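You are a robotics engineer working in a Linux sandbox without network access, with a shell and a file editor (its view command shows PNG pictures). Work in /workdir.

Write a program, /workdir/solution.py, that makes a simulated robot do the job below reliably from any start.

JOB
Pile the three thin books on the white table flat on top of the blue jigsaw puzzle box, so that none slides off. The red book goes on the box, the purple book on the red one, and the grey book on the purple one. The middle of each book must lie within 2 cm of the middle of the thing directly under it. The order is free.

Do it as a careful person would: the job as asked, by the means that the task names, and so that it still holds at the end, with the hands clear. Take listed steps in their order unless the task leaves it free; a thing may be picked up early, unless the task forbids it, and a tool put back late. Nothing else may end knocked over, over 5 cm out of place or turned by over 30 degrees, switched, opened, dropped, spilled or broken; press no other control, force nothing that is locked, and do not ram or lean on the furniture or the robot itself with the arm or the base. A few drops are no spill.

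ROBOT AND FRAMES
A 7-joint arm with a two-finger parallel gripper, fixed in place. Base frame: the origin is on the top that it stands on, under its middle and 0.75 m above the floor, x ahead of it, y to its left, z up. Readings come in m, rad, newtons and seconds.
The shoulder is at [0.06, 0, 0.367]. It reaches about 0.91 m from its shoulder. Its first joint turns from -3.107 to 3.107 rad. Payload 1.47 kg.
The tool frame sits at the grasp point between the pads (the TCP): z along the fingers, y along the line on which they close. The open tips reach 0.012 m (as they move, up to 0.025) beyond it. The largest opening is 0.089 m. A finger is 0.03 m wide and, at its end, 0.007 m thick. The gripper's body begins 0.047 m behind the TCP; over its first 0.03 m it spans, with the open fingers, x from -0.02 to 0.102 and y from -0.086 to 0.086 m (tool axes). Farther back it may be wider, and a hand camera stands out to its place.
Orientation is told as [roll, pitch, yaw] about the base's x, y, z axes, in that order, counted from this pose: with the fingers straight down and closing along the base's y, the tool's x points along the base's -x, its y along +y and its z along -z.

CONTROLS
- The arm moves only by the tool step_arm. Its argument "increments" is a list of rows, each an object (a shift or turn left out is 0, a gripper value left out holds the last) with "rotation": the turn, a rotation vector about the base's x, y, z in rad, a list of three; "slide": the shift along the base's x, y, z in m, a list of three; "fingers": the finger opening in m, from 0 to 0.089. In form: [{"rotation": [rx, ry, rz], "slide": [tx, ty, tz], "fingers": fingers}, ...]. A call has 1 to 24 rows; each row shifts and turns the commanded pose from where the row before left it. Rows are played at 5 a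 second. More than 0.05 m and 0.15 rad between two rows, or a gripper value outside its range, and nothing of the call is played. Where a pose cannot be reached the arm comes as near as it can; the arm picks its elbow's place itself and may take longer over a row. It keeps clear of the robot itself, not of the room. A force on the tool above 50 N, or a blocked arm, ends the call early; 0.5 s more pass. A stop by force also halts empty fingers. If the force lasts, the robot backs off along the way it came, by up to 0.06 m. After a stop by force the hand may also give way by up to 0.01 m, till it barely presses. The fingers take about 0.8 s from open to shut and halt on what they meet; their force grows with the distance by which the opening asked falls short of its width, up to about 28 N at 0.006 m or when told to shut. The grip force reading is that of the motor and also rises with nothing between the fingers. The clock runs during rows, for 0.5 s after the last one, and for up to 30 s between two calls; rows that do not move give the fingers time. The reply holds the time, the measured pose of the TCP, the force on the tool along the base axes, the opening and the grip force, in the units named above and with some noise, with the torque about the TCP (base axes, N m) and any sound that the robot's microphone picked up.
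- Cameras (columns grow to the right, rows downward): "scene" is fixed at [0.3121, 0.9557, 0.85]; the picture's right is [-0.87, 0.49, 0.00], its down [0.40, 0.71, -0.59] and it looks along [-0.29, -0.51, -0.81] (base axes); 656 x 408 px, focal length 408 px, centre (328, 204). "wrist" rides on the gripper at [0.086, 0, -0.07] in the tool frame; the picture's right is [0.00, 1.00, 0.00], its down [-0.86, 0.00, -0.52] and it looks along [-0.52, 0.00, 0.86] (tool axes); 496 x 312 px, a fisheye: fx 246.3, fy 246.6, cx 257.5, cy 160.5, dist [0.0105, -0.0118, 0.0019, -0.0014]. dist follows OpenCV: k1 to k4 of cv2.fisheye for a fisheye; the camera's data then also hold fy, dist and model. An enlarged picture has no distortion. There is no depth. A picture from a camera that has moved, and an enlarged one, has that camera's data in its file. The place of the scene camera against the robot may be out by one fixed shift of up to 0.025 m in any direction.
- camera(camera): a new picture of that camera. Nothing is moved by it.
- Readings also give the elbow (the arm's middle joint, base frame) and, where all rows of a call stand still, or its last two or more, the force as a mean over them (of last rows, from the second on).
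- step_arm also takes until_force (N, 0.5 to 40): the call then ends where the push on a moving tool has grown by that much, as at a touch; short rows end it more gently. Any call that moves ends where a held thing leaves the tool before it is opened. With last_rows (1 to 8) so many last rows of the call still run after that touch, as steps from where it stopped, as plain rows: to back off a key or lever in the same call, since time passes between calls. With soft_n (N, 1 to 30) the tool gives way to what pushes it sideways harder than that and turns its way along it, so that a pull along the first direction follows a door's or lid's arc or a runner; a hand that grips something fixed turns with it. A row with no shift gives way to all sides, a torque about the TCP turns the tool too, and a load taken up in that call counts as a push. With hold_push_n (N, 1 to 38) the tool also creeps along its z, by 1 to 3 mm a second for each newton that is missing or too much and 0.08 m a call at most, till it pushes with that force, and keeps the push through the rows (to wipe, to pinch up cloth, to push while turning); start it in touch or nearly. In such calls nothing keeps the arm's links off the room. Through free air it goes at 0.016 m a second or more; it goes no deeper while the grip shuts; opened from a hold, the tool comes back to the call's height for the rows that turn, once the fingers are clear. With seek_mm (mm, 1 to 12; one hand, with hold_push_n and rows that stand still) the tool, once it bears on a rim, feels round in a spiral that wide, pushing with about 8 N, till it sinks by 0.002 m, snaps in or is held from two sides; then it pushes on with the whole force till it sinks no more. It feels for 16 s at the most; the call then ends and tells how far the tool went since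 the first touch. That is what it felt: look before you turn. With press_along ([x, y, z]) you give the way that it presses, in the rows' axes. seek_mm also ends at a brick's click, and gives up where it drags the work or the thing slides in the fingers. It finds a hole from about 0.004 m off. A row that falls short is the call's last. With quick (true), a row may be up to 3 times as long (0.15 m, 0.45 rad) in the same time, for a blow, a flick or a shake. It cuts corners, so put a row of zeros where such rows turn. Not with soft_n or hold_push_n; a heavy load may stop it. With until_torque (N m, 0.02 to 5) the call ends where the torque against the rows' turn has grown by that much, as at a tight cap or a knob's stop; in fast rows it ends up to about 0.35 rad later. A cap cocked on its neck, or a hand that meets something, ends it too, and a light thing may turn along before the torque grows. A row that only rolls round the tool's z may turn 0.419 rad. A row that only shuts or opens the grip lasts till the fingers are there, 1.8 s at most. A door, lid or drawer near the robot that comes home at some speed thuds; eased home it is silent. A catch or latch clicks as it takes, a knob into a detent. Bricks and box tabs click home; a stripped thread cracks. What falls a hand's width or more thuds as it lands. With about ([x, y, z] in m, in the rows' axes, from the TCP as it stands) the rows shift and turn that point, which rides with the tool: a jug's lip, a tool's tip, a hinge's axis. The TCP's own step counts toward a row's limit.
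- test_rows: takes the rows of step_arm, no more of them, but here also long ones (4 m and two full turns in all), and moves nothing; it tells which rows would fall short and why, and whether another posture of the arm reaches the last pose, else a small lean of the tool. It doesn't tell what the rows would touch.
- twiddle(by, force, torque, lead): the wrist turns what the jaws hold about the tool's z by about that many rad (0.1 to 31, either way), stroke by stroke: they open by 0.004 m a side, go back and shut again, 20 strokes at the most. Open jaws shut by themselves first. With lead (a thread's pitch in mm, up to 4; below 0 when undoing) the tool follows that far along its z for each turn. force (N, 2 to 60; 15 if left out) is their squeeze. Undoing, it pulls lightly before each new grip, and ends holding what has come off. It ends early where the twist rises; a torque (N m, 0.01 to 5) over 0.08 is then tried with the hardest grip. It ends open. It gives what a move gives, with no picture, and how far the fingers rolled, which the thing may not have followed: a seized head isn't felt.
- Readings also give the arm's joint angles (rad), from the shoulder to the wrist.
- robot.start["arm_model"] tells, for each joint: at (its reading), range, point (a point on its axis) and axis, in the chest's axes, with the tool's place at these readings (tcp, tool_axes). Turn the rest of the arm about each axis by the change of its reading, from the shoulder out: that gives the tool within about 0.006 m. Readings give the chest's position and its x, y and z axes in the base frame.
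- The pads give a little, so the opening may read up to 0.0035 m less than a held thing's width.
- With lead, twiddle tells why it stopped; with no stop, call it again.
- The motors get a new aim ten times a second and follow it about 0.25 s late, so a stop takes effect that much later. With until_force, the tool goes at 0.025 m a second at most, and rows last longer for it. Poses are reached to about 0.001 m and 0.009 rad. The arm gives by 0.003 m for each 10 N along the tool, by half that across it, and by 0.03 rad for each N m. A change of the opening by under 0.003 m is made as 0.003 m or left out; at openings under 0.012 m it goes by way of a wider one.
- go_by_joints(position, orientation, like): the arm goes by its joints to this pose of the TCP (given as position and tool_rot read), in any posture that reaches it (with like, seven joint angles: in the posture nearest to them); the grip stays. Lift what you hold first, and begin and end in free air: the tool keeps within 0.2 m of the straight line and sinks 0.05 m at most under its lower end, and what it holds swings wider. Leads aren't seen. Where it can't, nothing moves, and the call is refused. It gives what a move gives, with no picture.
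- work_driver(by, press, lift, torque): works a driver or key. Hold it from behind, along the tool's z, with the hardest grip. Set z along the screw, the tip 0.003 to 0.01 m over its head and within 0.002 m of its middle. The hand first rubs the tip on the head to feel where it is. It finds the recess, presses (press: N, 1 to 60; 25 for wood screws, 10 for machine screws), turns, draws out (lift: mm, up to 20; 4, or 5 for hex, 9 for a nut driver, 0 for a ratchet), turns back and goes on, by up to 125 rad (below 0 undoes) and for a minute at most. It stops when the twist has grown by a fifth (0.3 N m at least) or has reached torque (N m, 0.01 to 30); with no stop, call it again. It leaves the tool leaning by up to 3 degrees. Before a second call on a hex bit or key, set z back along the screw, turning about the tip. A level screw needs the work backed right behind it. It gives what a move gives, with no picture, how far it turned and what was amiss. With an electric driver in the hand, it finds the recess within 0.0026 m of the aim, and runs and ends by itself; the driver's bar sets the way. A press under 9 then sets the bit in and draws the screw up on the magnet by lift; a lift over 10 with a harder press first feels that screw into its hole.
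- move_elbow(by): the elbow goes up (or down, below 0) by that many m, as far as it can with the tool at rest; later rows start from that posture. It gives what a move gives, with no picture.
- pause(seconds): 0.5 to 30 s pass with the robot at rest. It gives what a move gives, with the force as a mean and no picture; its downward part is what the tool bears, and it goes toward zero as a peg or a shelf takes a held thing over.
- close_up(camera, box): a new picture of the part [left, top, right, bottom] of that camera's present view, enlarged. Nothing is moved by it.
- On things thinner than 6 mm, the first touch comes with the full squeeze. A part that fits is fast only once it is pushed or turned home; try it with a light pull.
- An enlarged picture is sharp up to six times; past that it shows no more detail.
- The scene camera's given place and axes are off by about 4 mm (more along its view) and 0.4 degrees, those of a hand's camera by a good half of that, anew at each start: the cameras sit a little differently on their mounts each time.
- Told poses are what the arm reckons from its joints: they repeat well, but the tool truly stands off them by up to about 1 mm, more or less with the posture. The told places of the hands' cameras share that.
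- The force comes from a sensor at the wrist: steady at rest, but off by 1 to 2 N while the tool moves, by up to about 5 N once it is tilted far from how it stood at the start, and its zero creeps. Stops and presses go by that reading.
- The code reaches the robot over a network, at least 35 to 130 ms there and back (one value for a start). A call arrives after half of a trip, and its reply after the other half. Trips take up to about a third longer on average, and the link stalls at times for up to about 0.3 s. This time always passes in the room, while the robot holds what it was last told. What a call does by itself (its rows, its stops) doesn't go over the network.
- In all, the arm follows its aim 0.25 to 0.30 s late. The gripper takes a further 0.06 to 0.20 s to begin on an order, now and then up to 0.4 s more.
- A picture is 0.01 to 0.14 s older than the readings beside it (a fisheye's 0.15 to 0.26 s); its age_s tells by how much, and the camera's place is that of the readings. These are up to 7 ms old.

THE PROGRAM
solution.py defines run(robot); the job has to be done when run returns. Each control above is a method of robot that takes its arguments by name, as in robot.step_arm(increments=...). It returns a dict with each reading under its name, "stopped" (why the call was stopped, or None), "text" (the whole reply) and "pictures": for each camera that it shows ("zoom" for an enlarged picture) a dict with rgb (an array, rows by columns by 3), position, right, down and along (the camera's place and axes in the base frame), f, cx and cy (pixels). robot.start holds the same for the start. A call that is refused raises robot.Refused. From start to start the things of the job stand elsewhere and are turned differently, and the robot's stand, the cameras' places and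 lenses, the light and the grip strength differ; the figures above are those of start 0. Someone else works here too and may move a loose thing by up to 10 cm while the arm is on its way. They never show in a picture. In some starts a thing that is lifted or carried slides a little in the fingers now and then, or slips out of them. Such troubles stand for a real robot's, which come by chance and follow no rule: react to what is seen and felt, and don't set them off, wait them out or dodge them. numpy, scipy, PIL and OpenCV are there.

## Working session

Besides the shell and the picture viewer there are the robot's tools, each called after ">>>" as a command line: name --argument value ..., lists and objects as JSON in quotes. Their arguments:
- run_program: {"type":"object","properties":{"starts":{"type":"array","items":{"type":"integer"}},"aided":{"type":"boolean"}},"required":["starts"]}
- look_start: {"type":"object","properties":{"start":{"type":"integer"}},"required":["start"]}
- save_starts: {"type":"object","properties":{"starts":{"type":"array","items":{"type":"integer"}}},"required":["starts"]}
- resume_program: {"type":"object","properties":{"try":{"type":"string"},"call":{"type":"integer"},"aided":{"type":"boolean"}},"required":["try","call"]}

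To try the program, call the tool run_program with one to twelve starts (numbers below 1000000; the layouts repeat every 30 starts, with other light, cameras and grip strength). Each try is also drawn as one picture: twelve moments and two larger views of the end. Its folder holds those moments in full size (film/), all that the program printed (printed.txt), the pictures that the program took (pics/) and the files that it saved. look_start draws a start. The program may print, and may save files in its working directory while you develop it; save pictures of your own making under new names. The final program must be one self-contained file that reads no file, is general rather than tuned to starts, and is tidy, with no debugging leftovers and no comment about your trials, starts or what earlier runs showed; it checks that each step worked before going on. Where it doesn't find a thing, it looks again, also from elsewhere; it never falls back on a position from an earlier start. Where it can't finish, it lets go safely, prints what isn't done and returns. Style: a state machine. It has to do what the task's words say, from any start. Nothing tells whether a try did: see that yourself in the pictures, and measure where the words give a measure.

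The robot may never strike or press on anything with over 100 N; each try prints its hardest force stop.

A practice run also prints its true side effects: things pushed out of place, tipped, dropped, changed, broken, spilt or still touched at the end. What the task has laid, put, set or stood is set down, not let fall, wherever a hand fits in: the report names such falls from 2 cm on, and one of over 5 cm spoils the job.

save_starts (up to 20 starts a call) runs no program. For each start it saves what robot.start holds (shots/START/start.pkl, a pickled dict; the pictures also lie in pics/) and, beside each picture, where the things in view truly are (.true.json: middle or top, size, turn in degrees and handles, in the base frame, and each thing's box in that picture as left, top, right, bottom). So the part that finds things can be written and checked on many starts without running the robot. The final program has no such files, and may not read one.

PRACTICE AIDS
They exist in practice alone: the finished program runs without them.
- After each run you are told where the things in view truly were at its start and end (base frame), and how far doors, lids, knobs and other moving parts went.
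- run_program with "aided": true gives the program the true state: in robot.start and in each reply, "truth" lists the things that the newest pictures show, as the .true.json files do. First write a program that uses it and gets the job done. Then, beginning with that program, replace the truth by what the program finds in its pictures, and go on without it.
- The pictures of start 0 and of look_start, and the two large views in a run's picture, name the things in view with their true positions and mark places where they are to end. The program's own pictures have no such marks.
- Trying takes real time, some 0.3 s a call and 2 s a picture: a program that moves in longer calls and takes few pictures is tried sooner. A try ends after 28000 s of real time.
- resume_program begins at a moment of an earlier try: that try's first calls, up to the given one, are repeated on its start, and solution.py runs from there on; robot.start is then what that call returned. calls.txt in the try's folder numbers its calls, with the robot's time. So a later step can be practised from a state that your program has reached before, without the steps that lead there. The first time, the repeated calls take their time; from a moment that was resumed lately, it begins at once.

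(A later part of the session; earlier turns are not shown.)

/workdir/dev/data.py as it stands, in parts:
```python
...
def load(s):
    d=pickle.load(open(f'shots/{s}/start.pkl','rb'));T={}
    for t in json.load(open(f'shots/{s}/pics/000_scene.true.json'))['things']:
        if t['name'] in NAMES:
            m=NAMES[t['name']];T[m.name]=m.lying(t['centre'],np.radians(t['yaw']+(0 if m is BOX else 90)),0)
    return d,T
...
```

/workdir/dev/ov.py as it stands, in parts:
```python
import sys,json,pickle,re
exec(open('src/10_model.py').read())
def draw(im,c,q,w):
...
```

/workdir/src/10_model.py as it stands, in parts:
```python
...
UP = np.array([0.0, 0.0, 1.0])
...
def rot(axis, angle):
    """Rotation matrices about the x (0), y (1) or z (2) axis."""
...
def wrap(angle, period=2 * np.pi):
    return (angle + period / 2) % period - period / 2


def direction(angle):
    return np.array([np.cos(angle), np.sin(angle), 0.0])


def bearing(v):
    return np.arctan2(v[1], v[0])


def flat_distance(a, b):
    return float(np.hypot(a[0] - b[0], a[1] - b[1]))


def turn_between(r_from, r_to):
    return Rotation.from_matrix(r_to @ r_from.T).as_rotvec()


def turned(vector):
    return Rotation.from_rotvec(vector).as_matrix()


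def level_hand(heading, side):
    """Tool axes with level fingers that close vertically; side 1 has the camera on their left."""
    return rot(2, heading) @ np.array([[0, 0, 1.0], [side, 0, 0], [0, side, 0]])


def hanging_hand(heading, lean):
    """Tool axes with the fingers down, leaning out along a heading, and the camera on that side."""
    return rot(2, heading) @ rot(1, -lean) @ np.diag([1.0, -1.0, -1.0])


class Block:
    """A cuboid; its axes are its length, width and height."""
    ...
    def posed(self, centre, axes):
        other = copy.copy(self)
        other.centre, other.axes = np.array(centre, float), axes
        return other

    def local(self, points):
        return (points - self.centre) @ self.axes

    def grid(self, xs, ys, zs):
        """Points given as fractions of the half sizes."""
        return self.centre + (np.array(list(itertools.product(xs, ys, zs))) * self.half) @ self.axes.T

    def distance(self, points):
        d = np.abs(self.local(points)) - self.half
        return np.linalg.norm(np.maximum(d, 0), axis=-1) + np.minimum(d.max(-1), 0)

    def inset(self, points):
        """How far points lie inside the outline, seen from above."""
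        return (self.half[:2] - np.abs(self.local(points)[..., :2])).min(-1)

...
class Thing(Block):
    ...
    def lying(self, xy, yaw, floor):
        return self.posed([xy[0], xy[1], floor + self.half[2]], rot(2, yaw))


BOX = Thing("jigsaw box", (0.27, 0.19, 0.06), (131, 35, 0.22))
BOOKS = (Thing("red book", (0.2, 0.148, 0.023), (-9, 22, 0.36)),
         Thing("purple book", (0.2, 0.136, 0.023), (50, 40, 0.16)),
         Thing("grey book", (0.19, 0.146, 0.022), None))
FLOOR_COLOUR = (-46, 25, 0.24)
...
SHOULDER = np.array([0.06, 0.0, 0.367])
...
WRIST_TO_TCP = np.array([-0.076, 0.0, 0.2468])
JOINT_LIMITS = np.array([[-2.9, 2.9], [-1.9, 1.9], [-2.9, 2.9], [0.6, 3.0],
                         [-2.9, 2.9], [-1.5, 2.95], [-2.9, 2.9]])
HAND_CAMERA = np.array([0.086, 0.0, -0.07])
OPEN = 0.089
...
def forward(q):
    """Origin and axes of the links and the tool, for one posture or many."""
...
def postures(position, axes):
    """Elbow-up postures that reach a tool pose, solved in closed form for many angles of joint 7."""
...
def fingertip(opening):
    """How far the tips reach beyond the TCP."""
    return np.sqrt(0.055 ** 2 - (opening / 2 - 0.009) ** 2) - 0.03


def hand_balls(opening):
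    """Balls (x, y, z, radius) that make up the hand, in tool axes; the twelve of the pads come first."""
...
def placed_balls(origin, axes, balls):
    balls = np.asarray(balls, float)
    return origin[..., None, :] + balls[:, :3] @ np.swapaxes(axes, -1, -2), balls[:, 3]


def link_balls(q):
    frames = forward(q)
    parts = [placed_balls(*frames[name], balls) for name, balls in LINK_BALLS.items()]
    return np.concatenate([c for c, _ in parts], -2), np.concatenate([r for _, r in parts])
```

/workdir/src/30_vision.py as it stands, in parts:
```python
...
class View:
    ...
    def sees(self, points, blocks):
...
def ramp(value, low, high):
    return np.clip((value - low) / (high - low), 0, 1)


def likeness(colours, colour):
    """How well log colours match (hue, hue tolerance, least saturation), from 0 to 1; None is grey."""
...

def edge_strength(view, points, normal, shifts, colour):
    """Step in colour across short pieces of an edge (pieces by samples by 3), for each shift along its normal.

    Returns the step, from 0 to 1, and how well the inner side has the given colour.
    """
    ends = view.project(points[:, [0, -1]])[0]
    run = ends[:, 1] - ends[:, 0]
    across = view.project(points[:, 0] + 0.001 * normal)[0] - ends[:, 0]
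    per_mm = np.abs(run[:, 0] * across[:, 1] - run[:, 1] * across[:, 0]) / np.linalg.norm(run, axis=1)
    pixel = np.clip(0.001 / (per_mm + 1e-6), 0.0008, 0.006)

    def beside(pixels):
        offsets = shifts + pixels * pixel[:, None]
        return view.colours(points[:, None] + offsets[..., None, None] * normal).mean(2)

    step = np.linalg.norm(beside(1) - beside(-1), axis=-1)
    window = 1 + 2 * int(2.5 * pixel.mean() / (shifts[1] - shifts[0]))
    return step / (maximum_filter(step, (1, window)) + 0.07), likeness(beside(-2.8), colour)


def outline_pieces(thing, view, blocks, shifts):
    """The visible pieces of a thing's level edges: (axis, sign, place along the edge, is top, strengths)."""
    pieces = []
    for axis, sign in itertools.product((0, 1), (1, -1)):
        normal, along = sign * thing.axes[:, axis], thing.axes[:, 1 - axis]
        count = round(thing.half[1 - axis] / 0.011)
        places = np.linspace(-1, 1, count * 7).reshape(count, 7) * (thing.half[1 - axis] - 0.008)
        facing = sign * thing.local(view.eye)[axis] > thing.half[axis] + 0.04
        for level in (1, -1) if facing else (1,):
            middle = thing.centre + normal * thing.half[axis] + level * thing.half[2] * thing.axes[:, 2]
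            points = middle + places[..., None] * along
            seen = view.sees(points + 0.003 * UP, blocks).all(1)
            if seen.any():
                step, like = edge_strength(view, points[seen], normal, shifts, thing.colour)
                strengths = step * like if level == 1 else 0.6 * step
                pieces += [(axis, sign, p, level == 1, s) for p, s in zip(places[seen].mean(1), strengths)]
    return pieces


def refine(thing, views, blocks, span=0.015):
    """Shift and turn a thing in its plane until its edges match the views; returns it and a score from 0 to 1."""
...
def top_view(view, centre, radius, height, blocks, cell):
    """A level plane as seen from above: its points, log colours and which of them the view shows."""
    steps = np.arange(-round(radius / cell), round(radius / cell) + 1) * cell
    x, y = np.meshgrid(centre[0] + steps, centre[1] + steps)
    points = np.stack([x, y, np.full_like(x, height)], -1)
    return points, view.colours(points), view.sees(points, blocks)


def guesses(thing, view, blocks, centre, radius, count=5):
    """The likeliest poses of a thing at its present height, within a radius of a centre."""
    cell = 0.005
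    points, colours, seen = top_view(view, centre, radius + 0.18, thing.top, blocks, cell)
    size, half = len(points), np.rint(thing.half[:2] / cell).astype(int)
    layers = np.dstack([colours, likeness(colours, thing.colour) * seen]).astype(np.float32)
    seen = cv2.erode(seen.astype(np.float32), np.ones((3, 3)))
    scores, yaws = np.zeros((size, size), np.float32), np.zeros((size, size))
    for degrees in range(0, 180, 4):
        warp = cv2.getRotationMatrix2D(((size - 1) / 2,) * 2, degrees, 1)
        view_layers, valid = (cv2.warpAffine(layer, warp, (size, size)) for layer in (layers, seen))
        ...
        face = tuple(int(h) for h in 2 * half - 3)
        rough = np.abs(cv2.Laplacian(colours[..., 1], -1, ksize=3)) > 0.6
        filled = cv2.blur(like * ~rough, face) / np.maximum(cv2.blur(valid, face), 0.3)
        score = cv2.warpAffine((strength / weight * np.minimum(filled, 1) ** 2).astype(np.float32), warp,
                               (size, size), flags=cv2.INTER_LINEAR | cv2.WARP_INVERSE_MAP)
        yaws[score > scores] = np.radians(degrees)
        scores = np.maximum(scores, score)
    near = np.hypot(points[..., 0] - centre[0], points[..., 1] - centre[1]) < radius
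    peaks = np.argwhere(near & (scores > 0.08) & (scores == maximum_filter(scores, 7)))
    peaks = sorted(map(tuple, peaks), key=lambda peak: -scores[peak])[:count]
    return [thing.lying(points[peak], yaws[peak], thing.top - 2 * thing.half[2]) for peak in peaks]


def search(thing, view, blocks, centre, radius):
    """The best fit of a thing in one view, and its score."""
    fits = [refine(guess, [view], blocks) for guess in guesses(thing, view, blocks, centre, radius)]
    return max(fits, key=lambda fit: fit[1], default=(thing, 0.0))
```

View /workdir/dev/a.png

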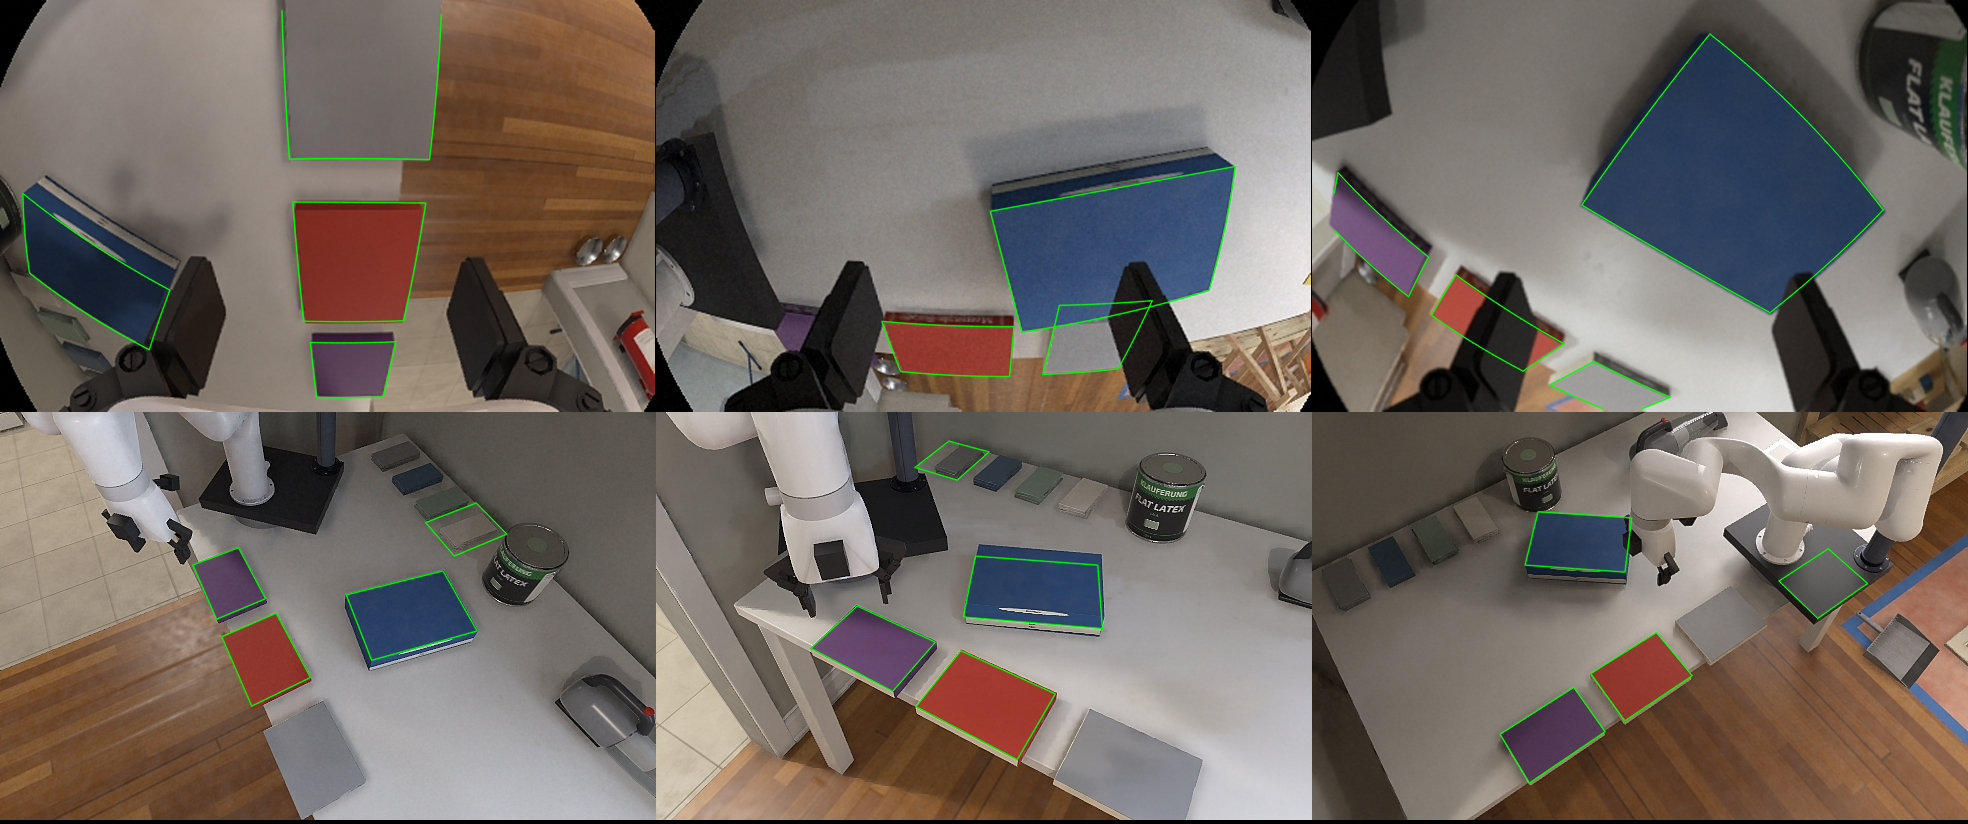

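```bash
cd /workdir; python3 - <<'E'
s=open('src/10_model.py').read()
s=s.replace('''[0.6, 3.0],
                         [-2.9, 2.9], [-1.5, 2.95], [-2.9, 2.9]])''','''[0.75, 2.85],
                         [-2.85, 2.85], [-1.0, 2.45], [-2.9, 2.9]])''')
open('src/10_model.py','w').write(s)
s=open('src/30_vision.py').read()
s=s.replace('''    Returns the step, from 0 to 1, and how well the inner side has the given colour.
''','''    Returns the step, from 0 to 1, and the log colours on the inner and on the outer side.
''').replace("def edge_strength(view, points, normal, shifts, colour):","def edge_strength(view, points, normal, shifts):")
s=s.replace("0.07), likeness(beside(-2.8), colour)","0.07), beside(-2.8), beside(2.8)")
s=s.replace('''                step, like = edge_strength(view, points[seen], normal, shifts, thing.colour)
                strengths = step * like if level == 1 else 0.6 * step
''','''                strengths, inner, outer = edge_strength(view, points[seen], normal, shifts)
                like = likeness(inner, thing.colour)
                strengths = strengths * (like if level == 1 else 0.6)
                if thing.colour and (level == -1 or beyond < -0.02):
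                    strengths = strengths * (1 - 0.7 * likeness(outer, thing.colour))
''')
s=s.replace('''        facing = sign * thing.local(view.eye)[axis] > thing.half[axis] + 0.04
        for level in (1, -1) if facing else (1,):''','''        beyond = sign * thing.local(view.eye)[axis] - thing.half[axis]
        for level in (1, -1) if beyond > 0.04 else (1,):''')
a=s.index('def guesses');b=s.index('    cell = 0.005')
s=s[:a]+'''def guesses(thing, view, blocks, centre, radius, allowed):
    """The likeliest poses of a thing at its present height, within a radius of a centre."""
'''+s[b:]
s=s.replace("peaks = np.argwhere(near & (scores","peaks = np.argwhere(near & allowed(points) & (scores").replace("[:count]","[:5]")
a=s.index('def search')
s=s[:a]+'''def search(thing, view, blocks, centre, radius, allowed):
    """The best fit of a thing in one view, and its score."""
    fits = [refine(guess, [view], blocks, 0.025) for guess in guesses(thing, view, blocks, centre, radius, allowed)]
    return max(fits, key=lambda fit: fit[1], default=(thing, 0.0))


def rough_edge(views, things):
    """The straight border between table and floor that has all things on its inner side: (outward, offset)."""
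    cell, borders = 0.005, []
    for view in views:
        points, colours, seen = top_view(view, view.eye, 0.5, 0.0, things + STAND, cell)
        floor = cv2.GaussianBlur(likeness(colours, FLOOR_COLOUR), (0, 0), 1)
        slope = np.stack(np.gradient(floor)[::-1], -1)
        border = (np.linalg.norm(slope, axis=-1) > 0.15) & (cv2.erode(np.uint8(seen), np.ones((5, 5))) > 0)
        borders.append(np.c_[points[border][:, :2], slope[border]])
    borders = np.concatenate(borders)
    inner = np.array([thing.centre for thing in things] + [SHOULDER])
    best = (30.0, None)
    for angle in np.radians(np.arange(0, 360, 0.5)):
        out = direction(angle)
        rise = borders[:, 2:] @ out[:2]
        least = (inner @ out).max()
        votes, offsets = np.histogram(borders[:, :2] @ out[:2], 120, (least, least + 0.6),
                                      weights=rise * (rise > 0.9 * np.linalg.norm(borders[:, 2:], axis=1)))
        votes = np.convolve(votes, np.ones(3), "same")
        if votes.max() > best[0]:
            best = (votes.max(), (out, offsets[votes.argmax()] + cell / 2))
    return best[1]


def fine_edge(views, blocks, out, offset):
    """The table's edge, fitted to the pieces of it that lie nearly below the views: (outward, offset) or None."""
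    for reach, swing in ((0.035, 0.04), (0.006, 0.01)):
        along, shifts = np.cross(UP, out), np.arange(-reach - 0.025, reach + 0.0251, 0.0005)
        middle = np.mean([view.eye @ along for view in views])
        places, strengths = [], []
        for view in views:
            steps = view.eye @ along + np.linspace(-0.3, 0.3, 50 * 5).reshape(50, 5)
            points = out * offset + steps[..., None] * along
            seen = np.all([view.sees(points + out * shift, blocks).all(1) for shift in (-reach, 0, reach)], 0)
            if seen.any() and abs(view.eye @ out - offset) < 0.2:
                step, inner, outer = edge_strength(view, points[seen], out, shifts)
                places += list(steps[seen].mean(1) - middle)
                strengths += list(step * likeness(inner, None) * (0.3 + 0.7 * likeness(outer, FLOOR_COLOUR)))
        if len(places) < 8:
            return None
        moves, turns = np.arange(-reach, reach, 0.0005), np.linspace(-swing, swing, 41)
        offsets = moves - np.array(places)[:, None, None] * turns[:, None]
        index = np.clip(np.rint((offsets - shifts[0]) / 0.0005).astype(int), 0, len(shifts) - 1)
        fit = gaussian_filter1d(np.array(strengths), 3, axis=1)[np.arange(len(places))[:, None, None], index].sum(0)
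        turn, move = np.unravel_index(fit.argmax(), fit.shape)
        on_edge = out * (offset + moves[move]) + along * middle
        out = rot(2, turns[turn]) @ out
        offset = on_edge @ out
    return (out, offset) if fit.max() > 3 else None


def camera_shift(view, pairs):
    """The shift of a camera that brings things, as it saw them, to where they are known to be."""
    normal, pull = 0.003 * np.eye(3), np.zeros(3)
    for seen, known in pairs:
        ray = seen.centre - view.eye
        across = np.eye(3) - np.outer(ray, ray) / (ray @ ray)
        normal, pull = normal + across, pull + across @ (known.centre - seen.centre)
    return np.linalg.solve(normal, pull)

'''
open('src/30_vision.py','w').write(s)
E
cat > src/20_room.py <<'E'
# ---------------------------------------------------------------- the room

STAND = [Block((-0.005, 0.04, 0.05), (0.29, 0.36, 0.1)), Block((0.06, 0, 0.25), (0.14, 0.14, 0.38)),
         Block((-0.11, 0.17, 0.6), (0.07, 0.07, 1.2))]
FREE_DEPTH = 0.6  # the table is free this far in from its front edge; behind that stand other things
TABLE_DEPTH = 0.85
CLUTTER_HEIGHT = 0.17
ROOM_BEHIND = 0.18  # how far the arm may go behind its stand, along the table


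class Room:
    """What is known of the table and of the things on it."""

    def __init__(self):
        self.things = {}
        self.out = self.along = self.offset = None
        self.furniture = [Block((0, 0, CLUTTER_HEIGHT - 0.5), (4, 4, 1))]

    def set_edge(self, out, offset):
        self.out, self.offset = out, offset
        along = np.cross(UP, out)
        self.along = along * np.sign(sum(thing.centre @ along for thing in self.things.values()))

        def slab(depth, place, top):
            centre = self.point(place + 2, depth + 2) + UP * (top - 2)
            return Block(centre, (4, 4, 4), bearing(out))

        self.furniture = [slab(0, -2, 0), slab(FREE_DEPTH, -2, CLUTTER_HEIGHT), slab(TABLE_DEPTH, -2, 2),
                          slab(-2, -4 - ROOM_BEHIND, 2)]

    def point(self, place, depth):
        return self.along * place + self.out * (self.offset - depth)

    def depth(self, points):
        return self.offset - points @ self.out

    def in_work_area(self, points):
        free = (STAND[0].inset(points) < -0.04) & (np.linalg.norm(points, axis=-1) < 1.0)
        if self.out is None:
            return free
        return free & (self.depth(points) > 0) & (self.depth(points) < FREE_DEPTH) & (points @ self.along > 0)

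    def others(self, *things):
        names = [thing.name for thing in things]
        return [thing for thing in self.things.values() if thing.name not in names]

    def obstacles(self, *but):
        return self.furniture + STAND + self.others(*but)


def gap(centres, radii, blocks):
    """The least distance between balls and blocks."""
    return np.min([(block.distance(centres) - radii).min(-1) for block in blocks], axis=0)


def hand_gap(pose, opening, blocks):
    return gap(*placed_balls(*pose, hand_balls(opening)), blocks)


def held_at(held, pose):
    """Where a thing, given in tool axes, is when the tool has this pose."""
    return held.posed(pose[0] + pose[1] @ held.centre, pose[1] @ held.axes)


def in_tool(thing, pose):
    return thing.posed((thing.centre - pose[0]) @ pose[1], pose[1].T @ thing.axes)


def tool_at(held, thing):
    """The pose of the tool that puts a thing, given in tool axes, to a place."""
    axes = thing.axes @ held.axes.T
    return thing.centre - axes @ held.centre, axes


def shifted(pose, shift):
    return pose[0] + shift, pose[1]

E
cat > src/40_plan.py <<'E'
# ---------------------------------------------------------------- planning

OVERHANG = 0.042  # how far a book is slid out over the table's edge
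LEAST_GRIP = 0.026  # the least depth of the pads on a book
FINGER_ROOM = 0.008  # between the lower finger and the edge that the book juts out over
LAY_TILT = np.radians(5)
PRESS_OPENING, GRASP_OPENING, RELEASE_OPENING = 0.07, 0.055, 0.058


def posture_costs(pose, blocks):
    """The postures at a pose that keep the links clear, and how awkward each is."""
    q = postures(*pose)
    if not len(q):
        return q, np.zeros(0)
    room = gap(*link_balls(q), blocks)
    to_limit = np.minimum(q - JOINT_LIMITS[:, 0], JOINT_LIMITS[:, 1] - q)
    costs = 0.4 * q[:, 2] ** 2 + (ramp(to_limit, 0.4, 0) ** 2).sum(1) + 2 * ramp(room, 0.06, 0.015) ** 2
    return q[room > 0.015], costs[room > 0.015]


def track(poses, blocks, start=None):
    """A smooth run of postures through closely spaced poses, or None."""
    q, costs = posture_costs(poses[0], blocks) if start is None else (np.array([start]), np.zeros(1))
    layers, links = [q], []
    for pose in poses[1:]:
        q, own = posture_costs(pose, blocks)
        if not len(q) or not len(layers[-1]):
            return None
        steps = np.abs(q[:, None] - layers[-1])
        totals = costs + 8 * (steps ** 2).sum(-1) + np.where(steps.max(-1) > 0.45, np.inf, 0)
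        layers.append(q)
        links.append(totals.argmin(1))
        costs = totals.min(1) + own
    if not np.isfinite(costs).any():
        return None
    chosen = [costs.argmin()]
    for link in reversed(links):
        chosen.append(link[chosen[-1]])
    return [layer[i] for layer, i in zip(layers, reversed(chosen))]


def between(*poses, step=0.035, turn=0.12):
    """Evenly spaced poses along straight legs."""
    out = [poses[0]]
    for (p0, r0), (p1, r1) in zip(poses, poses[1:]):
        spin = turn_between(r0, r1)
        count = int(np.ceil(max(np.linalg.norm(p1 - p0) / step, np.linalg.norm(spin) / turn, 1e-6)))
        out += [(p0 + (p1 - p0) * k / count, turned(spin * k / count) @ r0) for k in range(1, count + 1)]
    return out


def stacked(poses):
    return np.array([pose[0] for pose in poses]), np.array([pose[1] for pose in poses])


def plan_travel(start, goal, opening, blocks):
    """Postures between which the empty hand goes freely, by its joints, from one posture to another."""
    def free(a, b):
        q = np.linspace(a, b, 12 + int(25 * np.abs(b - a).max()))
        room = np.minimum(gap(*link_balls(q), blocks), hand_gap(forward(q)["tool"], opening, blocks))
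        from_ends = np.minimum(*(np.abs(q - end).max(1) for end in (a, b)))
        return (room > np.minimum(0.03, min(room[0], room[-1]) - 0.004 + 0.03 * from_ends)).all()

    def raised(q):
        found = [q]
        for rise, inward in ((0.07, 0), (0.15, 0), (0.1, 0.08), (0.2, 0.1), (0.15, -0.08)):
            position, axes = forward(q)["tool"]
            options = posture_costs((position + UP * rise - direction(q[0]) * inward, axes), blocks)[0]
            if len(options):
                found.append(options[np.abs(options - q).sum(1).argmin()])
        return found

    ups, downs = [q for q in raised(start) if free(start, q)], [q for q in raised(goal) if free(q, goal)]
    middles = [[]] + [[np.array([q1, 0.1, 0, 1.9, 0, 0.7, 0])] for q1 in np.linspace(start[0], goal[0], 3)]
    routes = [[start, up] + middle + [down, goal] for up in ups for down in downs for middle in middles]
    for route in sorted(routes, key=lambda r: np.linalg.norm(np.diff(r, axis=0), axis=1).sum()):
        if all(free(a, b) for a, b in zip(route[1:-2], route[2:-1])):
            return [b for a, b in zip(route, route[1:]) if np.abs(b - a).max() > 1e-6]
    return None


def plan_looks(target, height, blocks, swing=0.0):
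    """Postures, best first, from which the hand camera looks down on a point."""
    found = []
    for lean, off in itertools.product(np.radians([21, 10, 32, 0, 43, 55]), np.radians(range(-90, 91, 30))):
        heading = bearing(target - SHOULDER) + off
        axes = hanging_hand(heading, lean)
        eye = target + height * (UP - np.tan(lean - np.radians(21)) * direction(heading))
        pose = eye - axes @ HAND_CAMERA, axes
        if hand_gap(pose, OPEN, blocks) > 0.03:
            q, costs = posture_costs(pose, blocks)
            if len(q):
                cost = costs.min() + 4 * abs(lean - np.radians(21)) + 0.4 * abs(off - swing)
                found.append((cost, q[costs.argmin()]))
    return [q for _, q in sorted(found, key=lambda option: option[0])]


def nearest_yaw(book, yaw):
    return book.yaw + wrap(yaw - book.yaw, np.pi)


def slide_is_free(room, book, target):
    """Whether a book can slide straight to a target without meeting a thing or leaving the table."""
    steps = np.linspace(-1, 1, 13)
    rim = np.r_[book.grid(steps, [-1, 1], [0]), book.grid([-1, 1], steps, [0])]
    rim = np.c_[book.local(rim), np.zeros(len(rim))]
    centres, axes = stacked(between((book.centre, book.axes), (target.centre, target.axes), step=0.015))
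    blocks = [b for b in room.obstacles(book) if b.top > book.centre[2]]
    room_left = gap(*placed_balls(centres, axes, rim), blocks)
    return (room_left > min(0.006, room_left[0] - 0.002)).all() and room_left[-1] > 0.006


def plan_slide(room, book, target, inward):
    """Fingertips on a book that slide it to a target: (posture above it, poses of the tool) or None.

    The tips bear a little toward `inward`, where the book is best supported.
    """
    radial = bearing((book.centre + target.centre) / 2 - SHOULDER)
    toward = -np.sign(book.local(SHOULDER)[0]) * book.axes[:, 0]
    options = itertools.product(np.radians([10, 0, 22, 35, 48]), np.radians(range(-90, 91, 30)), (0, 0.025, 0.045))
    blocks = room.obstacles(book)
    for lean, off, back in sorted(options, key=lambda o: 2 * abs(o[0] - 0.17) + 0.5 * abs(o[1]) + 20 * o[2]):
        axes = hanging_hand(radial + off - (nearest_yaw(book, target.yaw) - book.yaw) / 2, lean)
        spot = book.centre + UP * book.half[2] + 0.015 * inward - back * toward
        tips = axes @ np.array([-0.015 if lean else 0.0, 0, fingertip(PRESS_OPENING)])
        held = in_tool(book, (spot - tips, axes))
        steps = between((book.centre, book.axes), (target.centre, target.axes), step=0.008, turn=0.05)
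        poses = [tool_at(held, book.posed(*step)) for step in steps]
        way = [shifted(poses[0], 0.045 * UP)] + poses[::3] + [poses[-1], shifted(poses[-1], 0.045 * UP)]
        if hand_gap(stacked(way), PRESS_OPENING, blocks).min() > 0.012:
            run = track(way, blocks)
            if run is not None and min(q[3] for q in run) > 0.9 and max(q[3] for q in run) < 2.75:
                return run[0], poses
    return None


def grasp_pose(room, book, slant, offset):
    """The pose of a level hand that has a book's outer long side between its pads, and how deep they reach."""
    inward = book.axes[:, 1] * -np.sign(book.axes[:, 1] @ room.out)
    lengthwise = book.axes[:, 0] * np.sign(book.axes[:, 0] @ room.along)
    fingers = inward * np.cos(slant) + lengthwise * np.sin(slant)
    axes = level_hand(bearing(fingers), np.sign(np.cross(UP, fingers) @ lengthwise) * (1 if slant >= 0 else -1))
    position = book.centre - offset * lengthwise
    corners = position + fingertip(0.023) * fingers + np.outer([-0.016, 0.016], axes[:, 0])
    back = (room.depth(corners).max() + FINGER_ROOM) / -(inward @ room.out)
    return (position - back * inward, axes), (corners @ inward).max() - back - book.centre @ inward + book.half[1]


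def grasp_way(room, book, slant, offset):
    """The poses (above, before, at) of a grasp that the hand has room for, or None."""
    pose, depth = grasp_pose(room, book, slant, offset)
    before = shifted(pose, -pose[1][:, 2] * (depth + 0.018) / np.cos(slant))
    way = [shifted(before, 0.11 * UP), before, pose]
    poses = stacked(between(*way, step=0.015))
    if depth < LEAST_GRIP or hand_gap(poses, GRASP_OPENING, room.obstacles(book)).min() < 0.006:
        return None
    if hand_gap(poses, GRASP_OPENING, [book]).min() < 0.004:
        return None
    return way if track(between(*way), room.obstacles(book)) else None


class Laying:
    """One way to lay a held book on a support: the tool's pose as it touches, and the way out afterwards."""

    def __init__(self, held, support, inward, sideways, back_out):
        self.support, self.back_out = support, back_out
        far_side = np.sign(held.centre @ held.axes[:, 1])
        flat = held.lying(support.centre, inward - far_side * np.pi / 2, support.top)
        self.inward = direction(inward)
        flat.centre += sideways * np.cross(UP, self.inward)
        pads = placed_balls(*tool_at(held, flat), hand_balls(0.023)[:12])[0]
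        backs = np.arange(0, 0.25, 0.001)
        outside = support.inset(pads - backs[:, None, None] * self.inward).max(1) < -FINGER_ROOM - 0.003
        flat.centre -= backs[outside.argmax()] * self.inward
        hinge = flat.centre + self.inward * flat.half[1] - UP * flat.half[2]
        tilt = turned(LAY_TILT * np.cross(UP, self.inward))
        self.book = flat
        self.pose = tool_at(held, flat.posed(hinge + tilt @ (flat.centre - hinge), tilt @ flat.axes))
        self.hover = shifted(self.pose, 0.025 * UP)
        heading = direction(bearing(self.pose[1][:, 2]))
        out = heading / (heading @ self.inward) if back_out else self.inward
        self.away = shifted(self.pose, -out * (flat.inset(pads - backs[outside.argmax()] * self.inward).max() + 0.017))
        self.clear = shifted(self.away, 0.09 * UP)
        self.choice = inward, sideways, back_out
        self.margin = support.inset(flat.centre)

    def fits(self, blocks):
        poses = between(self.hover, self.pose, self.away, self.clear, step=0.015)
        return (self.margin > 0.014 and hand_gap(stacked(poses), RELEASE_OPENING, blocks).min() > 0.006
                and track(between(self.hover, self.pose, self.away, self.clear), blocks) is not None)


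def layings(held, support):
    """Ways to lay a held book on a support with their costs, best first; squarely and lengthwise is best."""
    options = []
    for quarter, skew, sideways, back_out in itertools.product(
            range(4), np.radians([0, -12, 12, -25, 25]), (0, -0.035, 0.035), (False, True)):
        cost = 1.2 * (quarter % 2 == 0) + 4 * abs(skew) + 12 * abs(sideways) + 0.05 * back_out
        options.append((cost, (support.yaw + quarter * np.pi / 2 + skew, sideways, back_out)))
    return sorted(options, key=lambda option: option[0])


def plan_carry(room, held, pose, laying, start=None):
    """Postures that carry a held book, level and low over the table, from a pose to above its support."""
    blocks = room.obstacles(held)
    steps = np.linspace(-1, 1, 7)
    points = held.grid(steps, steps, [-1, 1])
    points = np.c_[points, np.zeros(len(points))]
    for extra in (0.0, 0.03, 0.075):
        height = max(laying.hover[0][2] + extra, pose[0][2])
        ends = [shifted(end, UP * (height - end[0][2])) for end in (pose, laying.hover)]
        straight = between(*ends)
        outward = direction(bearing(ends[0][0] + ends[1][0] - 2 * SHOULDER))
        for bow in (0.0, -0.06, 0.06):
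            bends = np.sin(np.linspace(0, np.pi, len(straight)))
            across = [shifted(step, bow * bend * outward) for step, bend in zip(straight, bends)]
            if (hand_gap(stacked(across), 0.023, blocks).min() < 0.018
                    or gap(*placed_balls(*stacked(across), points), blocks).min() < 0.014):
                continue
            poses = between(pose, ends[0])[:-1] + across + between(ends[1], laying.hover)[1:]
            rest = between(laying.hover, laying.pose, laying.away)[1:]
            run = track(poses + rest, blocks, start)
            if run is not None:
                return run[:len(poses)]
    return None


def plan_laying(room, held, pose, support, start=None, tries=12):
    """The best way to lay a held book down that can be reached from a pose: (laying, postures) or None."""
    fitting = (laying for laying in (Laying(held, support, *choice) for _, choice in layings(held, support))
               if laying.fits(room.obstacles(held)))
    for laying in itertools.islice(fitting, tries):
        run = plan_carry(room, held, pose, laying, start)
        if run is not None:
            return laying, run
    return None


def juts_out(room, book):
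    """Whether a book lies along the table's edge and far enough over it to be gripped."""
    over = book.half[1] - room.depth(book.centre)
    return abs(wrap(book.yaw - bearing(room.along), np.pi)) < 0.2 and LEAST_GRIP + FINGER_ROOM < over < 0.06


def plan_pick(room, book, support, straight=True):
    """Where on the table's edge to take a book, and how, so that it can be laid down: (book there, way) or None."""
    yaw, here = nearest_yaw(book, bearing(room.along)), book.centre @ room.along
    places = [(-1.0, book)] if juts_out(room, book) else []
    for place in here + np.arange(-0.7, 0.5, 0.02):
        target = book.lying(room.point(place, book.half[1] - OVERHANG), yaw, 0.0)
        if 0.15 < place < 0.65 and slide_is_free(room, book if straight else target, target):
            places.append((1.5 * abs(place - here), target))
    grips = list(itertools.product(np.radians([0, 15, -15, 28, 38, 48]), (0.0, 0.035)))
    picks = sorted(((cost + 0.8 * abs(grip[0]) + 10 * grip[1], i, grip)
                    for i, (cost, _) in enumerate(places) for grip in grips), key=lambda pick: pick[0])
    laid, best = {}, (np.inf, None)
    for cost, i, grip in picks:
        if cost >= best[0]:
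            break
        target = places[i][1]
        way = grasp_way(room, target, *grip) if cost + laid.get(grip, 0) < best[0] else None
        if way is not None:
            held = in_tool(target, way[-1])
            found = plan_laying(room, held, way[-1], support)
            laid[grip] = np.inf if found is None else found[0].cost
            if cost + laid[grip] < best[0]:
                best = (cost + laid[grip], (target, way))
    return best[1]


def plan_detour(room, book, target):
    """A place on the table that a book can slide to, and from there to a target."""
    spots = [book.lying(room.point(place, depth), yaw, 0.0)
             for place in np.arange(0.2, 0.8, 0.04) for depth in np.arange(0.1, FREE_DEPTH - 0.08, 0.04)
             for yaw in (book.yaw, target.yaw)]
    spots.sort(key=lambda spot: flat_distance(book.centre, spot.centre) + flat_distance(spot.centre, target.centre))
    return next((spot for spot in spots if flat_distance(spot.centre, SHOULDER) < 0.75
                 and slide_is_free(room, book, spot) and slide_is_free(room, spot, target)), None)

E
python3 - <<'E'
s=open('/workdir/src/40_plan.py').read()
a=s.index('class Laying');b=s.index('def plan_carry')
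s=s[:a]+'''class Laying:
    """One way to lay a held book on a support: the tool's pose as the book touches, and the way out afterwards.

    The book's far side goes down first. `quarter` and `skew` turn it against the support, `sideways` shifts it
    along the support's edge, and the hand leaves along its fingers (`back_out`) or square to that edge.
    """

    def __init__(self, held, support, quarter, skew, sideways, back_out):
        self.choice = quarter, skew, sideways, back_out
        heading = support.yaw + quarter * np.pi / 2 + skew
        inward, lengthwise = direction(heading), direction(heading + np.pi / 2)
        far_side = np.sign(held.centre @ held.axes[:, 1])
        book = held.lying(support.centre + sideways * lengthwise, heading - far_side * np.pi / 2, support.top)
        pads = placed_balls(*tool_at(held, book), hand_balls(0.023)[:12])[0]
        depth = book.inset(pads).max()
        backs = np.arange(0, 0.25, 0.001)
        outside = support.inset(pads - backs[:, None, None] * inward).max(1) < -FINGER_ROOM - 0.003
        book.centre -= backs[outside.argmax()] * inward
        hinge, tilt = book.centre + inward * book.half[1] - UP * book.half[2], turned(LAY_TILT * lengthwise)
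        self.book, self.inward, self.margin = book, inward, support.inset(book.centre)
        self.pose = tool_at(held, book.posed(hinge + tilt @ (book.centre - hinge), tilt @ book.axes))
        fingers = direction(bearing(self.pose[1][:, 2]))
        self.hover = shifted(self.pose, 0.025 * UP)
        self.away = shifted(self.pose, -(depth + 0.017) * (fingers / (fingers @ inward) if back_out else inward))
        self.clear = shifted(self.away, 0.09 * UP)

    @staticmethod
    def cost(choice):
        """Square and lengthwise on the support is best."""
        quarter, skew, sideways, back_out = choice
        return 1.2 * (quarter % 2 == 0) + 4 * abs(skew) + 12 * abs(sideways) + 0.05 * back_out

    def fits(self, blocks):
        way = self.hover, self.pose, self.away, self.clear
        return (self.margin > 0.014 and len(postures(*self.pose)) > 0
                and hand_gap(stacked(between(*way, step=0.015)), RELEASE_OPENING, blocks).min() > 0.006
                and track(between(*way), blocks) is not None)


LAY_CHOICES = sorted(itertools.product(range(4), np.radians([0, -12, 12, -25, 25]), (0, -0.035, 0.035),
                                       (False, True)), key=Laying.cost)


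'''+s[b:]
s=s.replace('''    fitting = (laying for laying in (Laying(held, support, *choice) for _, choice in layings(held, support))
               if laying.fits(room.obstacles(held)))
    for laying in itertools.islice(fitting, tries):''','''    layings = (Laying(held, support, *choice) for choice in LAY_CHOICES)
    for laying in itertools.islice((laying for laying in layings if laying.fits(room.obstacles(held))), 16):''').replace("start=None, tries=12","start=None")
s=s.replace("found[0].cost\n","Laying.cost(found[0].choice)\n")
open('/workdir/src/40_plan.py','w').write(s)
E
sed -i "s/\[1-3\]/[1-4]/" dev/data.py
cat >> dev/data.py <<'E'
def true_room(T):
    room=Room();room.things=dict(T);r=T['red book'];n=r.axes[:,1]*np.sign(r.axes[:,1]@(r.centre-T['jigsaw box'].centre))
    room.set_edge(n,r.centre@n+0.05);return room
E
cat > dev/p1.py <<'E'
exec(open('dev/data.py').read())
import time,sys
rng=np.random.default_rng(int(sys.argv[3]) if len(sys.argv)>3 else 0)
for s in range(int(sys.argv[1]),int(sys.argv[2])):
    d,T=load(s);room=true_room(T)
    if len(sys.argv)>3:
        while True:
            m=list(T.values())[rng.choice([0,1,1,1,2,3])];m=T['jigsaw box'] if rng.random()<.5 else m
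            t=m.posed(m.centre+direction(rng.uniform(0,7))*rng.uniform(.05,.1),m.axes)
            if slide_is_free(room,t,t) and room.depth(t.centre)>0.045: room.things[t.name]=t;break
    support=room.things[BOX.name];row='%d %s'%(s,m.name[:3] if len(sys.argv)>3 else '')
    for m in BOOKS:
        t0=time.time();book=room.things[m.name]
        if not plan_looks(book.centre,0.27,room.obstacles()): row+=' NOLOOK'
        r=plan_pick(room,book,support)
        if r is None: row+=' | NOPICK';break
        target,way=r;held=in_tool(target,way[-1]);lay,run=plan_laying(room,held,way[-1],support)
        sl=plan_slide(room,book,target,-room.out)
        room.things[m.name]=lay.book;goal=lay.book.lying(support.centre,lay.book.yaw,support.top)
        sl2=plan_slide(room,lay.book,goal,lay.inward)
        if not plan_looks(lay.book.centre,0.27,room.obstacles()): row+=' NOLOOK2'
        row+=' | ds%5.2f phi%3.0f q%d sk%3.0f sw%3.0f m%2.0f n%2d %s%s %.1fs'%((target.centre-book.centre)@room.along,np.degrees(np.arcsin(way[-1][1][:,2]@room.along)),lay.choice[0],np.degrees(lay.choice[1]),lay.choice[2]*1000,lay.margin*1000,len(run),'' if sl else 'NOSLIDE','' if sl2 else 'NOSLIDE2',time.time()-t0)
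        room.things[m.name]=support=goal
    print(row,flush=True)
E
export OMP_NUM_THREADS=1 OPENBLAS_NUM_THREADS=1; python3 dev/p1.py 0 15 > dev/o1.txt & python3 dev/p1.py 15 30 > dev/o2.txt; wait; cat dev/o1.txt dev/o2.txt
```

```text
0  | ds-0.04 phi 28 q0 sk-12 sw 35 m24 n14  3.9s | ds 0.00 phi 15 q3 sk-12 sw 35 m17 n21  2.7s | ds-0.08 phi 48 q3 sk  0 sw  0 m32 n15  0.8s
1  | ds-0.02 phi 38 q2 sk  0 sw-35 m33 n11  0.7s | NOPICK
2  | ds 0.00 phi 28 q2 sk  0 sw  0 m32 n13  0.8s | ds 0.00 phi-15 q2 sk  0 sw-35 m26 n15  1.8s | ds-0.18 phi 28 q0 sk  0 sw  0 m31 n15  1.3s
3  | ds-0.02 phi 28 q1 sk 12 sw-35 m32 n14  0.8s | ds 0.00 phi 15 q3 sk  0 sw  0 m26 n17  0.3s | ds-0.26 phi 28 q3 sk  0 sw  0 m31 n16  0.6s
4  | ds-0.04 phi 28 q0 sk  0 sw  0 m32 n17  5.5s | ds-0.24 phi 28 q3 sk 25 sw-35 m22 n17  12.0s | ds-0.04 phi  0 q3 sk  0 sw 35 m30 n23  0.8s
5  | ds-0.04 phi 28 q3 sk-12 sw 35 m24 n13  0.6s | ds 0.00 phi 28 q3 sk  0 sw  0 m26 n21  0.3s | ds-0.22 phi 38 q3 sk  0 sw  0 m32 n16  0.5s
6  | ds 0.00 phi 38 q3 sk  0 sw  0 m33 n15  0.4s | ds 0.00 phi 28 q3 sk  0 sw  0 m26 n22  1.0s | ds-0.18 phi 38 q3 sk  0 sw  0 m32 n17  0.5s
7  | ds-0.04 phi 15 q3 sk  0 sw  0 m32 n11  0.2s | ds 0.00 phi -0 q3 sk  0 sw  0 m25 n14  0.2s | ds-0.40 phi -0 q3 sk  0 sw  0 m30 n14  0.5s
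8  | ds-0.02 phi 28 q2 sk  0 sw  0 m32 n14  0.6s | ds 0.00 phi 15 q3 sk-25 sw 35 m21 n19  2.4s | ds-0.40 phi 15 q3 sk  0 sw-35 m31 n19  1.5s
9  | ds-0.02 phi 28 q1 sk  0 sw  0 m32 n17  0.3s | ds-0.02 phi -0 q3 sk  0 sw  0 m25 n22  0.2s | ds-0.26 phi 28 q3 sk  0 sw  0 m31 n20  0.6s
10  | ds 0.00 phi 28 q3 sk  0 sw  0 m32 n15  0.3s | ds 0.00 phi -0 q3 sk  0 sw  0 m25 n21  0.2s | ds-0.12 phi 38 q3 sk  0 sw  0 m32 n17  0.4s
11  | ds 0.00 phi 15 q3 sk  0 sw  0 m32 n17  0.2s | ds-0.24 phi 15 q3 sk  0 sw  0 m26 n18  0.3s | ds 0.00 phi  0 q3 sk  0 sw  0 m30 n21  0.2s
12  | ds 0.00 phi 28 q0 sk  0 sw  0 m32 n13  0.7s | ds 0.02 phi 48 q0 sk-12 sw  0 m21 n20  1.7s | ds-0.08 phi 38 q3 sk  0 sw 35 m32 n18  2.6s
13  | ds 0.00 phi 28 q0 sk  0 sw  0 m32 n16  0.7s | ds 0.00 phi -0 q2 sk 12 sw  0 m22 n19  1.8s | ds-0.54 phi-15 q3 sk  0 sw 35 m31 n23  1.8s
14  | ds-0.02 phi 28 q0 sk  0 sw  0 m32 n11  0.6s | ds 0.00 phi 15 q3 sk-25 sw 35 m21 n14  1.7s | ds-0.40 phi 15 q3 sk  0 sw-35 m31 n14  1.6s
15  | ds-0.04 phi 15 q0 sk  0 sw  0 m32 n15  0.8s | NOPICK
16  | ds 0.00 phi 48 q1 sk  0 sw  0 m33 n14  0.4s | ds 0.00 phi 28 q3 sk  0 sw  0 m26 n21  0.4s | ds-0.12 phi 38 q3 sk  0 sw  0 m32 n16  0.3s
17  | ds 0.00 phi 48 q3 sk  0 sw  0 m33 n22  0.6s | ds-0.18 phi 38 q3 sk  0 sw  0 m27 n23  0.3s | ds 0.00 phi 28 q3 sk  0 sw  0 m31 n24  0.5s
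18  | ds-0.04 phi 28 q0 sk  0 sw  0 m32 n15  0.7s | ds-0.24 phi 28 q3 sk 25 sw-35 m22 n18  1.6s | ds-0.04 phi  0 q3 sk  0 sw 35 m30 n20  0.6s
19  | ds 0.00 phi 28 q1 sk  0 sw-35 m32 n15  0.5s | ds 0.00 phi -0 q3 sk  0 sw  0 m25 n21  0.3s | ds-0.48 phi -0 q3 sk  0 sw  0 m30 n22  0.6s
20  | ds-0.02 phi 28 q2 sk  0 sw  0 m32 n13  0.6s | ds-0.08 phi-15 q2 sk  0 sw-35 m26 n25  7.7s | ds-0.26 phi 28 q0 sk  0 sw  0 m31 n16  1.5s
21  | ds-0.04 phi 15 q1 sk  0 sw-35 m32 n13  0.5s | ds 0.00 phi -0 q3 sk  0 sw  0 m25 n15  0.2s | ds-0.40 phi -0 q3 sk  0 sw  0 m30 n15  0.6s
22  | ds-0.02 phi 28 q1 sk  0 sw-35 m32 n18  3.3s | ds-0.02 phi -0 q3 sk  0 sw  0 m25 n23  0.3s | ds-0.54 phi -0 q3 sk  0 sw  0 m30 n25  7.8s
23  | ds-0.04 phi 15 q3 sk  0 sw  0 m32 n17  0.3s | ds 0.00 phi -0 q3 sk  0 sw  0 m25 n23  0.3s | ds-0.40 phi -0 q3 sk  0 sw  0 m30 n22  0.6s
24  | ds-0.02 phi 28 q3 sk  0 sw  0 m32 n10  0.3s | ds-0.02 phi -0 q3 sk  0 sw  0 m25 n15  0.2s | ds-0.26 phi 28 q3 sk  0 sw  0 m31 n13  0.5s
25  | ds-0.02 phi 28 q1 sk  0 sw  0 m32 n13  0.3s | ds-0.02 phi -0 q3 sk  0 sw  0 m25 n17  0.2s | ds-0.26 phi 28 q3 sk  0 sw  0 m31 n16  0.5s
26  | ds 0.00 phi 38 q3 sk-12 sw  0 m26 n13  0.6s | ds 0.00 phi 38 q3 sk  0 sw  0 m27 n20  0.7s | ds-0.12 phi 38 q3 sk  0 sw  0 m32 n15  0.4s
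27  | ds-0.02 phi 28 q0 sk  0 sw  0 m32 n15  0.6s | NOPICK
28  | ds-0.02 phi 28 q3 sk  0 sw  0 m32 n19  0.3s | ds 0.00 phi 28 q3 sk  0 sw  0 m26 n25  0.5s | ds-0.26 phi 28 q3 sk  0 sw  0 m31 n21  0.5s
29  | ds-0.02 phi 28 q1 sk  0 sw  0 m32 n14  0.3s | ds-0.02 phi -0 q3 sk  0 sw  0 m25 n18  0.2s | ds-0.26 phi 28 q3 sk  0 sw  0 m31 n17  0.5s
```

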